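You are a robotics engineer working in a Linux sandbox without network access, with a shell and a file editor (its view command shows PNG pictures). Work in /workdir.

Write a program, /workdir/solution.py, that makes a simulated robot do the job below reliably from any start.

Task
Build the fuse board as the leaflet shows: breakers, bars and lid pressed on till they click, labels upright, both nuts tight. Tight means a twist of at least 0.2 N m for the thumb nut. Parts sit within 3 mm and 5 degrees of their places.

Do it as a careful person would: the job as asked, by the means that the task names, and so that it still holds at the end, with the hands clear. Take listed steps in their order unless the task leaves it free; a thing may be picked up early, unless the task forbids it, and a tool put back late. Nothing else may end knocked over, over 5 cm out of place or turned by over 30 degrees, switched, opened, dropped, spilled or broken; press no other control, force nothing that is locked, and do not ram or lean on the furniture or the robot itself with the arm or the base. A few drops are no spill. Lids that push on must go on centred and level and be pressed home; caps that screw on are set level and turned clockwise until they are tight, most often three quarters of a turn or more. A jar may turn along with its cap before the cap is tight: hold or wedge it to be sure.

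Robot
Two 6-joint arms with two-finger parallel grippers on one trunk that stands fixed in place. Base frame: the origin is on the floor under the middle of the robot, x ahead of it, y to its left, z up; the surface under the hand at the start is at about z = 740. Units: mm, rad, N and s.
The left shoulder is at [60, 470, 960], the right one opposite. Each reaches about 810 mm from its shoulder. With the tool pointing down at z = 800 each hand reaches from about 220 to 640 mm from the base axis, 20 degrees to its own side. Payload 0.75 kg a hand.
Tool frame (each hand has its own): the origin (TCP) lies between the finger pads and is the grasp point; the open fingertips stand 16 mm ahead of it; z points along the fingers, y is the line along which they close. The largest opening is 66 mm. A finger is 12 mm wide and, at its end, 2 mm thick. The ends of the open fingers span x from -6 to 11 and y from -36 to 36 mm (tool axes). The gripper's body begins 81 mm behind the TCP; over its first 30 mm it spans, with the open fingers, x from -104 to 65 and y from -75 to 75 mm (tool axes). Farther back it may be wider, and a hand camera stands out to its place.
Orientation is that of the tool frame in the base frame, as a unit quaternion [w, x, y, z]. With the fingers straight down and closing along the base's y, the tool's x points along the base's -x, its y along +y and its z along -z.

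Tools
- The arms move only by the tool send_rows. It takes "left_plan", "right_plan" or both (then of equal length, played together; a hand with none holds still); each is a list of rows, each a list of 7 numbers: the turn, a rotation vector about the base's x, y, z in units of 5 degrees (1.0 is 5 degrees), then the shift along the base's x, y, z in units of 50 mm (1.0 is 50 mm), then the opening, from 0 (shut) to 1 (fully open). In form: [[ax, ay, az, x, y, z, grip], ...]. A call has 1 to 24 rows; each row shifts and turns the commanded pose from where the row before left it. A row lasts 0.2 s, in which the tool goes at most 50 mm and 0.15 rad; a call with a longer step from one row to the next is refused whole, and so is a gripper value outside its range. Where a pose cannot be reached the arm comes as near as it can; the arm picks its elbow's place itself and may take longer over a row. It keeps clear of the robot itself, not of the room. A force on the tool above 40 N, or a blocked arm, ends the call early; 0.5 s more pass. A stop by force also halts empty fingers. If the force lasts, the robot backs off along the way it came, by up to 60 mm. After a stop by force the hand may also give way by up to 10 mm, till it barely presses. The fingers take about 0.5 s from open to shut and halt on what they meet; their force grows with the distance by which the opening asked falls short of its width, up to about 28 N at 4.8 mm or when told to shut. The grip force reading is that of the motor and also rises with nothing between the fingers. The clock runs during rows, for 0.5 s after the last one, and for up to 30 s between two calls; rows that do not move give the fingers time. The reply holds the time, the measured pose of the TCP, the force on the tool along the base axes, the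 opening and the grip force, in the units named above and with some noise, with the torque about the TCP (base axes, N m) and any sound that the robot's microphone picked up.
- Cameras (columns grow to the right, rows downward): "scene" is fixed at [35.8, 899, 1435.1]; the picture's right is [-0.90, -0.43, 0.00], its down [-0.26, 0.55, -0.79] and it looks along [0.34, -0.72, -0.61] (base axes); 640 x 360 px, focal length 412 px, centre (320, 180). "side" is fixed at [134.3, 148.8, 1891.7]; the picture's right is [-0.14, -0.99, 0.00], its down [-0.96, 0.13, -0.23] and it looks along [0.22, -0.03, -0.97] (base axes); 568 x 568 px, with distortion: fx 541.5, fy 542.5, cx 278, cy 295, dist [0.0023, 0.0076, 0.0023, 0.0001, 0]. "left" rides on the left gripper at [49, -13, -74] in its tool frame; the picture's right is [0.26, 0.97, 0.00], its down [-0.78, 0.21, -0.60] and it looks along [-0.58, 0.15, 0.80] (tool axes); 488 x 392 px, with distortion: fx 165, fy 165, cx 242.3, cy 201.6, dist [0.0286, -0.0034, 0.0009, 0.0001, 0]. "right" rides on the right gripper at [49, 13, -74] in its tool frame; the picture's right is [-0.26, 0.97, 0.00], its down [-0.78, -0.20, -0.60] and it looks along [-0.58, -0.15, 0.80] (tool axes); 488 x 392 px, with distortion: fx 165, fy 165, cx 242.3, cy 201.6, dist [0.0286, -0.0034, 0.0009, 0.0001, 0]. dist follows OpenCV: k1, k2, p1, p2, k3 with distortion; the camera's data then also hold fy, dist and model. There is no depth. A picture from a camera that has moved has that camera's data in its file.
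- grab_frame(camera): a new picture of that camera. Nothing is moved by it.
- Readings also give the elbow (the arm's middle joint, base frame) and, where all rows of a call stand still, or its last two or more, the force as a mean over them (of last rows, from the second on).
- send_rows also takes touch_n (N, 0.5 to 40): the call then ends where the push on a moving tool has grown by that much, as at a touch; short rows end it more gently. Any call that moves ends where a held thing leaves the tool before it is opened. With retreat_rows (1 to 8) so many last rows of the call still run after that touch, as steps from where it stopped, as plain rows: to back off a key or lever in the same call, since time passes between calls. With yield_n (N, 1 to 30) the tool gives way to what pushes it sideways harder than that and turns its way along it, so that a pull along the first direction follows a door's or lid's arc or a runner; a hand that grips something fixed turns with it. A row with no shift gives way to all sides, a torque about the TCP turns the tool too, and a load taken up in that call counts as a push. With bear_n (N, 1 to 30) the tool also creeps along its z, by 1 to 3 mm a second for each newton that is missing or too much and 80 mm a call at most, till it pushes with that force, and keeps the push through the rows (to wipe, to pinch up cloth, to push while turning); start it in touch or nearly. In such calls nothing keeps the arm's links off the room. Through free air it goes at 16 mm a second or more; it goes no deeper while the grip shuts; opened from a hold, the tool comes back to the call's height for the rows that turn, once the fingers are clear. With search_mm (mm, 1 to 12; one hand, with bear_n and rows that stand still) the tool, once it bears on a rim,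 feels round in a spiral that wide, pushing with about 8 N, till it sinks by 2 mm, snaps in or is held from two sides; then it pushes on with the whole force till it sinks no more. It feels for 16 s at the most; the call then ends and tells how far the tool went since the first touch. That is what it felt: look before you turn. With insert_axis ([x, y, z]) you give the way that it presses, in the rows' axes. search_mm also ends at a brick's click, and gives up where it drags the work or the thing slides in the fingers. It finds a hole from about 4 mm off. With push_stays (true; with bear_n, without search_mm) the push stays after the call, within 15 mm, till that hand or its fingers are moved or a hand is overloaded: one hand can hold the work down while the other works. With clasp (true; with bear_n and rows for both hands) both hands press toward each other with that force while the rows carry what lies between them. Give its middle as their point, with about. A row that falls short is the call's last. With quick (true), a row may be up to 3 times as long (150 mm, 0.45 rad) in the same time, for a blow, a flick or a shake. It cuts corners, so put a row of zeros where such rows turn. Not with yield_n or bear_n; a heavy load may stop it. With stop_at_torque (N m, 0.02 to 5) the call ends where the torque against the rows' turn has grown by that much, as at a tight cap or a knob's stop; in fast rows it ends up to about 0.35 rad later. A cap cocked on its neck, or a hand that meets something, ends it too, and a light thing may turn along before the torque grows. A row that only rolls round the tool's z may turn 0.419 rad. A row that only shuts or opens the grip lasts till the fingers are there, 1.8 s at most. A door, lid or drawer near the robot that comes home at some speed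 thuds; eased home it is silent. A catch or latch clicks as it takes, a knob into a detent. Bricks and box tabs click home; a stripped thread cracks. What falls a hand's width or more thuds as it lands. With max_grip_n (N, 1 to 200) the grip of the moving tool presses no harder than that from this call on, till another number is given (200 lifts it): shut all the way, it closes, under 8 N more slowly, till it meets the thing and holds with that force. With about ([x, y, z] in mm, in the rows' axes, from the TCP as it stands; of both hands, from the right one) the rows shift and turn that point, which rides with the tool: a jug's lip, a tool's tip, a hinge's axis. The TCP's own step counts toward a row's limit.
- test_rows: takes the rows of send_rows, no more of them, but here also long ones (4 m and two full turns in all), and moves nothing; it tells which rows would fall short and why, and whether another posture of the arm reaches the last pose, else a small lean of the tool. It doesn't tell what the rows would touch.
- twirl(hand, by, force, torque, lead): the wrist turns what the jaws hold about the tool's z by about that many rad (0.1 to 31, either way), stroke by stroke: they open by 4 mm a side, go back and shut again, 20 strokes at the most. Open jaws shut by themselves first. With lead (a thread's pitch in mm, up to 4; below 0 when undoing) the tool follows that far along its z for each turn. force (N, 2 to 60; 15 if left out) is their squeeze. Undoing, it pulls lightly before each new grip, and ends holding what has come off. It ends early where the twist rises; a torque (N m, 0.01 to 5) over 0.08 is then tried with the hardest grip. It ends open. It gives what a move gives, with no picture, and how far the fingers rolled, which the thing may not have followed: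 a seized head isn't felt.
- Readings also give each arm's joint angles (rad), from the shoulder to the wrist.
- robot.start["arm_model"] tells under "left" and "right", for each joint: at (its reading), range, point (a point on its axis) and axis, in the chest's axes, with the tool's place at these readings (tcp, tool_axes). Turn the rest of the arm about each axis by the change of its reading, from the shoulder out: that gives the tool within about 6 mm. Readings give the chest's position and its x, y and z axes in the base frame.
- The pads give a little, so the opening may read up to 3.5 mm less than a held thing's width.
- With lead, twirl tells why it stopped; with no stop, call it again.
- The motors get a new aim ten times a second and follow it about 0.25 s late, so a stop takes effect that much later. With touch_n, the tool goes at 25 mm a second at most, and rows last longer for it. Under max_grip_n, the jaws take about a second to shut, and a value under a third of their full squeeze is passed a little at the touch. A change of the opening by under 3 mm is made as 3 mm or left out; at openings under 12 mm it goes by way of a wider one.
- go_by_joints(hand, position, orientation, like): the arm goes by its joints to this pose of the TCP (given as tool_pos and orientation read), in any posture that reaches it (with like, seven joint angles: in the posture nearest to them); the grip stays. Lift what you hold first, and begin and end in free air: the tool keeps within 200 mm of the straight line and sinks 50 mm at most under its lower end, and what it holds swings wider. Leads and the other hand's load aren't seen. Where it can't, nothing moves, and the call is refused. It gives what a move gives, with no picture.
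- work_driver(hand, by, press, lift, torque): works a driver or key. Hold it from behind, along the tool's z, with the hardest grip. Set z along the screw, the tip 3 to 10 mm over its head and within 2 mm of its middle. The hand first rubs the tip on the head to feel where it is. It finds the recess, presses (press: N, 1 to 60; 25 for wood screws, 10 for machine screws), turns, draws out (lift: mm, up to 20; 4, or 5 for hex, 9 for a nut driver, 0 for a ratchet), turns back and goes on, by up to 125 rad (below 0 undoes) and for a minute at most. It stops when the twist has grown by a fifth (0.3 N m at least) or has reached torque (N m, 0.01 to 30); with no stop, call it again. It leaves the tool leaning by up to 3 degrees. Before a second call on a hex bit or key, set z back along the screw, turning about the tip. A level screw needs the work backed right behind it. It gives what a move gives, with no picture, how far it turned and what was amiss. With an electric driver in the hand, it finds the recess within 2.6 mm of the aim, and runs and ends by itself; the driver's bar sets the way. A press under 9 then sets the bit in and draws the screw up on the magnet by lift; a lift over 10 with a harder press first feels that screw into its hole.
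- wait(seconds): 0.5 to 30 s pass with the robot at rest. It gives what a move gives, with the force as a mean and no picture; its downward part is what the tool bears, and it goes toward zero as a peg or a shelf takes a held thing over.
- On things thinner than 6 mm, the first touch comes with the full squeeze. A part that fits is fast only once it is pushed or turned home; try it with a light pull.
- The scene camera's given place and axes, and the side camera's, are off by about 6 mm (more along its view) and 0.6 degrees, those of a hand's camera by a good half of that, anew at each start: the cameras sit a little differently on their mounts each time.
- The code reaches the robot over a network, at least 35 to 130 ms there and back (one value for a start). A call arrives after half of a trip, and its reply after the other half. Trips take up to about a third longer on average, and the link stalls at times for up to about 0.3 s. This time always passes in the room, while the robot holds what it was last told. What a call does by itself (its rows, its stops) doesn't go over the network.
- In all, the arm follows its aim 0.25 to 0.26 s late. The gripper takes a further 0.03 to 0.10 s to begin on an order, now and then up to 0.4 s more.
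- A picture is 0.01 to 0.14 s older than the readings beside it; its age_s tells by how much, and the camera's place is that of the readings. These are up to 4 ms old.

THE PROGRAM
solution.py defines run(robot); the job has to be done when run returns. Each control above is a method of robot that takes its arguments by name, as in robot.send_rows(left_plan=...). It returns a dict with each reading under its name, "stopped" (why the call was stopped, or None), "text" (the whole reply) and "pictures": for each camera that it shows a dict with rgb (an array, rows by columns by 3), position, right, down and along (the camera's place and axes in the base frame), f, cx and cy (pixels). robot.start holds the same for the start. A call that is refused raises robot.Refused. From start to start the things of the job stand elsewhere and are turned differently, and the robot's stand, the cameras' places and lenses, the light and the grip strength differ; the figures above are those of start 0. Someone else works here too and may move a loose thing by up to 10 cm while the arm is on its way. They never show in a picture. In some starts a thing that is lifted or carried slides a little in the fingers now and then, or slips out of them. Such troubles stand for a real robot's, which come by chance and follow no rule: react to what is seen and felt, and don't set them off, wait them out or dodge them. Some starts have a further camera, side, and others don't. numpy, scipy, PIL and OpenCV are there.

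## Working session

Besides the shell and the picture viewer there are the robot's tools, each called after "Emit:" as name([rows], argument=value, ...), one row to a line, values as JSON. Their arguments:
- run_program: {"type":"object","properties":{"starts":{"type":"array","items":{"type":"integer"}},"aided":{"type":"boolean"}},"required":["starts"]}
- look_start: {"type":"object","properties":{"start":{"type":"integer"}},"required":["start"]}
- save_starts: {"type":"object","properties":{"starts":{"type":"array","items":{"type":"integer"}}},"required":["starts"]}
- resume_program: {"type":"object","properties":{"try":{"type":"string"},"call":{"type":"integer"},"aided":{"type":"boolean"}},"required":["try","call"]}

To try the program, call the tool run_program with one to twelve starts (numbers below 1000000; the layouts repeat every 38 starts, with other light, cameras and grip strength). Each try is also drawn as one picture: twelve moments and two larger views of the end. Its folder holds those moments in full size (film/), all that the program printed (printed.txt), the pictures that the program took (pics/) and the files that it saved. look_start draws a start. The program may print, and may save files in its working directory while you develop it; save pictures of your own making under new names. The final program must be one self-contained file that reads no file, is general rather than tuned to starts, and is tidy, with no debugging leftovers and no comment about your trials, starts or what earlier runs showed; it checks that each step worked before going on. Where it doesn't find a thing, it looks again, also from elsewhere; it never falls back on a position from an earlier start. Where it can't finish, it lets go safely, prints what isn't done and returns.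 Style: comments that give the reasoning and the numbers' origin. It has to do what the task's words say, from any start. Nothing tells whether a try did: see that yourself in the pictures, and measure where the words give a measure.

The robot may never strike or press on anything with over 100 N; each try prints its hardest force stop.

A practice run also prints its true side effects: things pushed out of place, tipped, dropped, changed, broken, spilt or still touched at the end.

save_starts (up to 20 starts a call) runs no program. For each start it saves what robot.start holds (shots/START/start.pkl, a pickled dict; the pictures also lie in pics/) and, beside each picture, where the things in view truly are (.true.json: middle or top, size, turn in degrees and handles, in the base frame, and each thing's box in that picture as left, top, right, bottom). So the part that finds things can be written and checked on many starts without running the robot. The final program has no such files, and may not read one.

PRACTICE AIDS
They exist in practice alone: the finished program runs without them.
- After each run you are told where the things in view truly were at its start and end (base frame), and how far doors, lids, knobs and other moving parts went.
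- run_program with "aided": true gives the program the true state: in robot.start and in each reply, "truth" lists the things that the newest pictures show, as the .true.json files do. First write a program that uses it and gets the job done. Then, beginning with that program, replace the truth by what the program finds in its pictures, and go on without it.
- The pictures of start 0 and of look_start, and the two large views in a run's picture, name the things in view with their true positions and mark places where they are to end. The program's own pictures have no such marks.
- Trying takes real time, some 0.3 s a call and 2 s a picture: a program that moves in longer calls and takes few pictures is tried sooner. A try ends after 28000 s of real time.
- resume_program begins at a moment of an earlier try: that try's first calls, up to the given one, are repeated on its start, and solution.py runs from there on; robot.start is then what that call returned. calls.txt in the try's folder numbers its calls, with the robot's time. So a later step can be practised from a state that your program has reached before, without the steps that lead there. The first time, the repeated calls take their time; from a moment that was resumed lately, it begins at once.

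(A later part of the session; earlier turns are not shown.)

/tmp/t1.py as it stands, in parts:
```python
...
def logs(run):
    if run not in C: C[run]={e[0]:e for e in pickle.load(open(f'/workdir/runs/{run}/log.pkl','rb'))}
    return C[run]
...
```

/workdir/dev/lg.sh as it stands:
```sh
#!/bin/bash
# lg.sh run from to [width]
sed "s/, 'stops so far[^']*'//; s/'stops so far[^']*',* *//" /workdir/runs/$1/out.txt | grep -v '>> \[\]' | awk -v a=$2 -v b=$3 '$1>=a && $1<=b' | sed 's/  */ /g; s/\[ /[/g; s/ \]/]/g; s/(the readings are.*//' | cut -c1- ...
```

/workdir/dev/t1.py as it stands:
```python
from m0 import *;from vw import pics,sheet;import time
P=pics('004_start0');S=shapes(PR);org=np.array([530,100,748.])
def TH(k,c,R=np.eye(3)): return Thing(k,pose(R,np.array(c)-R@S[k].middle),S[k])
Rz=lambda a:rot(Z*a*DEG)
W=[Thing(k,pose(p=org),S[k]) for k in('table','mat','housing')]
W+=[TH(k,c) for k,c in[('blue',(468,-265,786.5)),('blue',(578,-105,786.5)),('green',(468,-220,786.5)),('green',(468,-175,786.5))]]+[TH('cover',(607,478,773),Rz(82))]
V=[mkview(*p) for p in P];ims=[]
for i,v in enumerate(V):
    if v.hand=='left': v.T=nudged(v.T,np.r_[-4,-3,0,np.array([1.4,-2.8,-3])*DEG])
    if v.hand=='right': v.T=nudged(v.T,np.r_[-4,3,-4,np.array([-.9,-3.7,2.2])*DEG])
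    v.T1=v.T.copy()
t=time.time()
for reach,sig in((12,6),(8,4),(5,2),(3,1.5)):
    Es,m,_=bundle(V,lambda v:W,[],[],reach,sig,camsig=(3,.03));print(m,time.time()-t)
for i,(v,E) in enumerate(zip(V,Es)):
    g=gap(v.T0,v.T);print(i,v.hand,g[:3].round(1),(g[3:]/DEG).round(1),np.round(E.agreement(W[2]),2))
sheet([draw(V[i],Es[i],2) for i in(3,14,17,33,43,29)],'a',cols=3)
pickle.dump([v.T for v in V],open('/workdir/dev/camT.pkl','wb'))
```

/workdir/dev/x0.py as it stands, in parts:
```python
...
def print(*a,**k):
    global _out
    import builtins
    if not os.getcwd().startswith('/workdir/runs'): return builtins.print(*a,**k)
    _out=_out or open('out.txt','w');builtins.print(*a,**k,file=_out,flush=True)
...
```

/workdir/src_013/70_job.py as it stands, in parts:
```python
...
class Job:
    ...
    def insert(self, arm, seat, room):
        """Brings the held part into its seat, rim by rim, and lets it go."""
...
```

```bash
cd /workdir; dev/lg.sh 013_start3 405 456 130 | grep -v ' hold \[' | cut -c1-125 | grep 'part\|press\|lies\|>>\|pick\|thumb\|=='; echo; dev/lg.sh 013_start1 408 459 125 | grep -v ' hold \[' | grep 'part\|press\|lies\|>>\|pick\|thumb\|=='
```

```text
 405 look r fixed 0.76 hand [-0.1 -0. -0.1] green 145/180 moved [-0. 0.1 -0.2][0.1 -0.2 -0.] part [2.4 -1.6 14.9][-0.7 -0.4 -
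 406 line err [0.2 -1.2 -2.3] part [0.3 -1.3 10.1][-0.2 -0.1 0.]
 407 line err [0.2 -1.2 -0.8] part [0.1 -1.1 9.6][-0.2 0.1 0.2]
 408 line err [0.8 1.1 5.3] part [1. 1.5 7.4][0.2 -0.3 0.1]
 409 press 12 F [11.2, 9.0, 8.4] z 72.2 part [0.7 1. 4.8][0.4 -0.3 0.1]
 410 press 20 F [17.4, 12.2, 13.8] z 67.4 part [-0.2 -2.2 -0.1][0.1 -0.2 0.1]
 411 press 27 F [19.6, 12.9, 23.1] z 67.1 part [-0.2 -2.4 -0.3][0.4 -0.2 0.2]
 412 press 33 F [-1.0, -1.3, 25.1] z 67.1 part [-0.3 -2.5 -0.3][0.4 -0.2 0.2]
 413 press 39 F [3.3, 3.4, 29.6] z 67.2 part [-0.3 -2.9 -0.3][0.2 -0.1 0.3]
 414 look r fixed 0.75 hand [-0.2 0.3 0.5] green 158/196 moved [-0.2 0.3 0.6][-0.1 -0.1 0.1] part [-0.5 -3. 0.3][0.1 -0.1 0.4
 421 lies_in True [-0.3 -2.5 0.7][-0.4 -0.2 -0.3]
 421 thumb
 426 press 12 F [7.8, -6.5, 13.4] z 87.2 
 427 press 20 F [10.7, -7.0, 19.3] z 87.3 
 428 press 27 F [21.9, -14.6, 27.3] z 87.5 
 434 lies_in True [-0.1 -2.4 0.7][-0.5 -0.6 0.7]
 434 pick green left cost 16 at [-1.1 -64.1 42.3] tilt 1 w 44 pad [0. 0. 58.5] lean 30 > 30 to [-1. -61.7 5.8] True
 442 look l fixed 0.80 hand [-0.2 -0. -0.1] green 96/121 moved [-0.3 0.2 -0.5][-0.5 -0. -0.1] part [1.7 -5.5 80.5][-0.6 0.4 -
 443 line err [-0.2 0.3 -2.2] part [1.7 -2.7 41.1][0. 0.2 0.]
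 444 look l fixed 0.78 hand [0.2 -0.5 0.2] green 92/120 moved [0.2 -0.8 0.3][-0.4 0. -0.3] part [2. -3.4 41.4][-0.4 0.2 -0.2]
 445 line err [-0.2 -0.6 0.7] part [2. -3.4 39.][-0.4 0.1 -0.3]
 446 line err [0.5 -0.4 -0.2] part [2.6 -3.1 23.1][-0.4 0.1 -0.3]
 447 line err [-0.5 -0.6 -5.5] part [-0.6 -0.2 11.8][-0.2 0.4 -0.2]
 448 look l fixed 0.76 hand [0.2 0.2 0.5] green 96/121 moved [0.1 0.3 0.6][0.2 0.3 0.1] part [-0.5 0.1 12.4][0. 0.6 -0.]
 449 line err [-1.5 -0.2 -2.3] part [-1.5 -0.1 10.1][0.2 0.1 -0.2]
 450 line err [-0.3 -0.7 0.5] part [-0.4 -0.8 10.9][0.3 0.2 -0.4]
 451 line err [0.3 -0.7 5.3] part [0.4 -1.1 7.3][0. 0.2 -0.1]
 452 press 12 F [9.5, -5.8, 10.2] z 73.2 part [0.3 -0.2 4.7][-0.2 0.4 0.]
 453 >> ['heard: snap']
 453 press 20 F [14.1, -10.2, 16.0] z 70.5 part [0.1 1. 2.1][-0.1 0.6 0.1]
 456 == blank t 896 wall 1267 wait 1071 pics 97
 456 pick blank right cost 19 at [-188.3 -392.9 9.1] tilt 91 w 44 pad [0. 3. 58.5] lean 23 > 67 to [-1.2 -79.8 5.8] True

 408 look l fixed 0.77 hand [-0.4 0.7 -0.4] blue 156/208 moved [-0.4 0.3 -0.3][-0.9 0. 0.2] part [0.7 -6.6 89.6][-1.1 -0.5 0.
 409 line err [-0.4 1. -6.8] part [1.2 -1.7 36.5][0.6 0.6 -0.3]
 410 look l fixed 0.73 hand [0.3 -0.2 0.4] blue 142/203 moved [0.3 -0.4 0.3][-0.5 -0. -0.] part [1.6 -2.2 36.8][0.1 0.6 -0.3]
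 411 line err [-0.1 -0.3 -3.5] part [1.9 -3.1 34.8][0.4 0.1 0.3]
 412 line err [-0.9 -0.1 -3.1] part [1. -3.2 20.2][0.7 0.6 0.3]
 413 line err [-0.9 -0.5 -4.9] part [-1.1 -0.3 12.5][0.4 0.3 -0.]
 414 look l fixed 0.71 hand [-0.1 -0.1 0.] blue 148/197 moved [-0. 0. 0.1][0.2 -0. -0.1] part [-1.1 -0.3 12.6][0.6 0.3 -0.1]
 415 line err [0.6 0.4 -1.7] part [0.4 0.2 10.7][-0.3 0.4 0.2]
 416 line err [0.1 0.1 2.9] part [0.4 0.2 4.9][-0.3 0.3 0.4]
 417 press 12 F [-8.5, 7.0, 8.8] z 75.9 part [0.5 0.2 3.7][-0.3 0.2 0.3]
 418 press 20 F [-6.5, 6.7, 14.1] z 72.3 part [-0.8 1.8 0.1][0.2 0.4 0.1]
 419 press 27 F [18.3, -13.0, 27.9] z 72.2 part [-0.6 2.1 -0.1][0.1 0.5 -0.]
 420 look l fixed 0.67 hand [-0.4 -0.3 0.1] blue 154/206 moved [-0.1 -0.3 -0.2][-0.4 -0.6 0.2] part [-0.6 1.7 -0.3][-0.4 -0.1
 424 lies_in True [-0.5 1.7 0.7][-0.7 -0.3 -0.3]
 424 thumb
 428 press 12 F [6.6, -4.4, 12.4] z 87.7 
 429 press 20 F [18.3, -13.0, 20.0] z 87.5 
 430 press 27 F [3.2, -0.4, 20.7] z 87.5 
 431 press 33 F [9.4, -5.1, 26.0] z 87.5 
 432 >> ['stopped in row 4 (left hand): the force on the tool passed its limit at 40 N 
 438 lies_in True [-0.3 1.6 0.5][-0.6 -0.4 -0.3]
 438 pick blue left cost 13 at [-1.9 -24.6 42.2] tilt 1 w 44 pad [0. -3. 58.5] lean 16 > 15 to [-1.6 -26.2 5.9] True
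 445 look l fixed 0.71 hand [0. 0.1 -0.2] blue 157/252 moved [0. 0.5 -0.][0.8 -0. 0.1] part [3.1 -3.8 93.8][-0.1 -1. 0.1]
 446 line err [0.6 -1.2 0.1] part [2.6 -4.3 43.4][-0.1 0.1 0.1]
 447 look l fixed 0.70 hand [-0.1 -0.2 0.3] blue 152/220 moved [-0.1 -0.3 0.3][-0.2 0. 0.1] part [2.5 -4.6 43.7][-0.3 0.1 0.2
 448 line err [-1.5 0.3 -4.7] part [0.4 -2.3 33.6][0.1 0.3 0.3]
 449 line err [1.7 0.4 1.1] part [3.8 -2.7 37.3][0. 0.4 0.4]
 450 line err [-1. -0.4 -4.8] part [1.1 -3.3 18.5][0.1 0.6 0.3]
 451 line err [-1.1 -1.1 -3.2] part [-1.3 -1. 14.2][0.2 0.3 0.2]
 452 look l fixed 0.71 hand [0.4 0.2 -0.3] blue 107/151 moved [0.3 0.3 -0.5][0.5 0.2 0.1] part [-0.9 -0.6 13.8][0.7 0.6 0.2]
 453 line err [-0.2 0.4 -1.4] part [-0.2 0.4 11.][-0. 0. -0.3]
 454 line err [0.4 -0.9 2.5] part [0.5 -1.1 4.5][-0.3 -0.1 -0.2]
 455 press 12 F [18.3, -14.6, 13.6] z 76.0 part [0.5 -0.8 3.][-0.7 -0.1 -0.3]
 456 >> ['heard: snap']
 456 press 20 F [-2.6, 3.4, 12.2] z 73.6 part [0.1 1.4 0.6][-0.3 0.1 -0.5]
 459 == green t 840 wall 1227 wait 1061 pics 91
 459 pick green right cost 21 at [-62.5 -275.1 38.4] tilt 0 w 44 pad [0. 0. 58.5] lean 7 > 8 to [-203.1 -92.4 0.] False
```

```bash
cd /workdir; cat > /tmp/e4.py <<'EOF'
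import sys;sys.path.insert(0,'/tmp')
from t1 import *
for run in ('013_start0','013_start3','013_start19','013_start1'):
    L=logs(run);print(run,[(n,e[1][:4],t[7:]) for n,e in L.items() for t in e[4].get('text',[]) if 'heard' in t])
print([e[4]['text'] for n,e in L.items() if e[1]=='grab_frame'][5])
for run,ns in (('013_start3',range(436,444)),('013_start1',range(440,446))):
    for n in ns:
        e=logs(run)[n];print(run,n,e[1],e[3].get('left_tool_pos'),e[3].get('left_contact_force'),e[3].get('left_opening'),e[4]['text'][:2] if e[1]!='grab_frame' else '')
EOF
./py /tmp/e4.py | cut -c1-700; dev/lg.sh 013_start19 600 700 125 | grep -v ' hold \[' | grep 'press\|lies\|>>\|pick\|thumb\|==\|!!'
```

```text
013_start0 []
013_start3 [(227, 'send', 'snap'), (251, 'send', 'snap'), (289, 'send', 'snap'), (329, 'send', 'snap'), (366, 'send', 'snap'), (389, 'send', 'snap'), (453, 'send', 'snap'), (482, 'send', 'snap'), (513, 'send', 'snap')]
013_start19 [(120, 'send', 'snap'), (289, 'send', 'snap'), (325, 'send', 'snap'), (366, 'send', 'snap'), (405, 'send', 'snap'), (472, 'send', 'snap'), (521, 'send', 'snap'), (558, 'send', 'snap'), (773, 'send', 'snap')]
013_start1 [(167, 'send', 'snap'), (201, 'send', 'snap'), (249, 'send', 'snap'), (285, 'send', 'snap'), (323, 'send', 'snap'), (361, 'send', 'snap'), (456, 'send', 'snap'), (500, 'send', 'snap'), (523, 'send', 'snap'), (546, 'send', 'snap'), (885, 'send', 'snap')]
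['taken']
013_start3 436 send_rows [528.4, 43.1, 854.9] [-12.2, 7.5, 1.3] 65.9 ["left joints allow a turn about the tool's z of: [5.061, -0.873]", 'stops so far: 1, the hardest at 40 N']
013_start3 437 grab_frame None None None 
013_start3 438 send_rows [528.9, 43.3, 847.0] [3.6, -2.1, 3.9] 54.0 ["left joints allow a turn about the tool's z of: [5.061, -0.873]", 'stops so far: 1, the hardest at 40 N']
013_start3 439 send_rows [528.0, 45.0, 813.3] [-0.2, -0.9, 3.4] 54.0 ["left joints allow a turn about the tool's z of: [5.061, -1.047]", 'stops so far: 1, the hardest at 40 N']
013_start3 440 send_rows [528.4, 45.0, 811.1] [13.2, -7.3, 9.5] 44.1 ["left joints allow a turn about the tool's z of: [5.061, -1.047]", 'stops so far: 1, the hardest at 40 N']
013_start3 441 send_rows [531.6, 41.9, 891.1] [-13.1, 8.9, -0.3] 44.1 ["left joints allow a turn about the tool's z of: [5.061, -0.873]", 'stops so far: 1, the hardest at 40 N']
013_start3 442 grab_frame None None None 
013_start3 443 send_rows [531.0, 44.5, 852.0] [-1.2, 1.9, 2.4] 44.1 ["left joints allow a turn about the tool's z of: [5.061, -0.873]", 'stops so far: 1, the hardest at 40 N']
013_start1 440 grab_frame None None None 
013_start1 441 send_rows [527.3, 67.2, 853.7] [0.9, -0.5, 3.3] 57.0 ["left joints allow a turn about the tool's z of: [1.92, -4.014]", 'stops so far: 2, the hardest at 40 N']
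013_start1 442 send_rows [526.5, 67.8, 819.0] [-1.7, 1.2, 3.8] 57.0 ["left joints allow a turn about the tool's z of: [1.92, -4.014]", 'stops so far: 2, the hardest at 40 N']
013_start1 443 send_rows [526.9, 67.8, 819.0] [-2.6, 2.4, 5.5] 44.2 ["left joints allow a turn about the tool's z of: [1.92, -4.014]", 'stops so far: 2, the hardest at 40 N']
013_start1 444 send_rows [530.4, 62.2, 912.5] [-2.9, 1.3, -3.6] 44.2 ["left joints allow a turn about the tool's z of: [1.92, -4.014]", 'stops so far: 2, the hardest at 40 N']
013_start1 445 grab_frame None None None 
 624 press 12 F [5.3, 2.6, 9.3] z 73.0 part [-1.7 1.7 6.1][0.9 -0.3 0.2]
 625 press 20 F [6.3, 4.8, 14.5] z 72.7 part [-1.7 1.7 5.7][0.7 -0.4 0.3]
 626 press 27 F [-2.0, 0.5, 21.7] z 71.4 part [-1.8 1.6 4.4][0.6 -0.3 0.3]
 627 press 33 F [1.8, 2.8, 22.7] z 71.0 part [-1.9 1.4 4.][0.5 -0.3 0.2]
 628 press 39 F [17.6, 11.9, 21.6] z 70.5 part [-1.8 1.5 3.5][0.5 -0.4 0.2]
 636 lies_in True [-1.5 0.9 3.4][-1.2 -3.3 -2.8]
 636 thumb
 642 press 12 F [5.0, -4.3, 12.5] z 89.5 
 643 press 20 F [4.5, -3.7, 16.9] z 88.7 
 644 press 27 F [5.7, -5.2, 22.3] z 88.5 
 645 press 33 F [12.4, -10.9, 26.9] z 88.1 
 646 >> ['stopped in row 2 (left hand): the force on the tool passed its limit at 40 N 
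 653 lies_in True [-1.2 2.4 3.2][-4.4 -3.2 -1.]
 653 pick blank left cost 34 at [-2.8 -76.3 40.7] tilt 5 w 44 pad [0. 0. 58.5] lean 34 > 30 to [-152.4 223. 0.] False
 665 pick blank left cost 17 at [-152.9 223. 33.7] tilt 0 w 44 pad [0. 3. 58.5] lean 38 > 37 to [-1.5 -79. 5.9] True
 670 !! blank: the left arm can not reach there
 677 pick blank left cost 20 at [-176.7 -108.4 33.7] tilt 0 w 44 pad [0. 3. 58.5] lean 38 > 37 to [-1.5 -79.1 5.9] True
 683 !! blank: the left arm can not reach there
 691 pick blank left cost 17 at [-149.7 164.9 33.7] tilt 0 w 44 pad [0. -3. 58.5] lean 37 > 37 to [-1.5 -79.2 5.9] True
 697 !! blank: the left arm can not reach there
```

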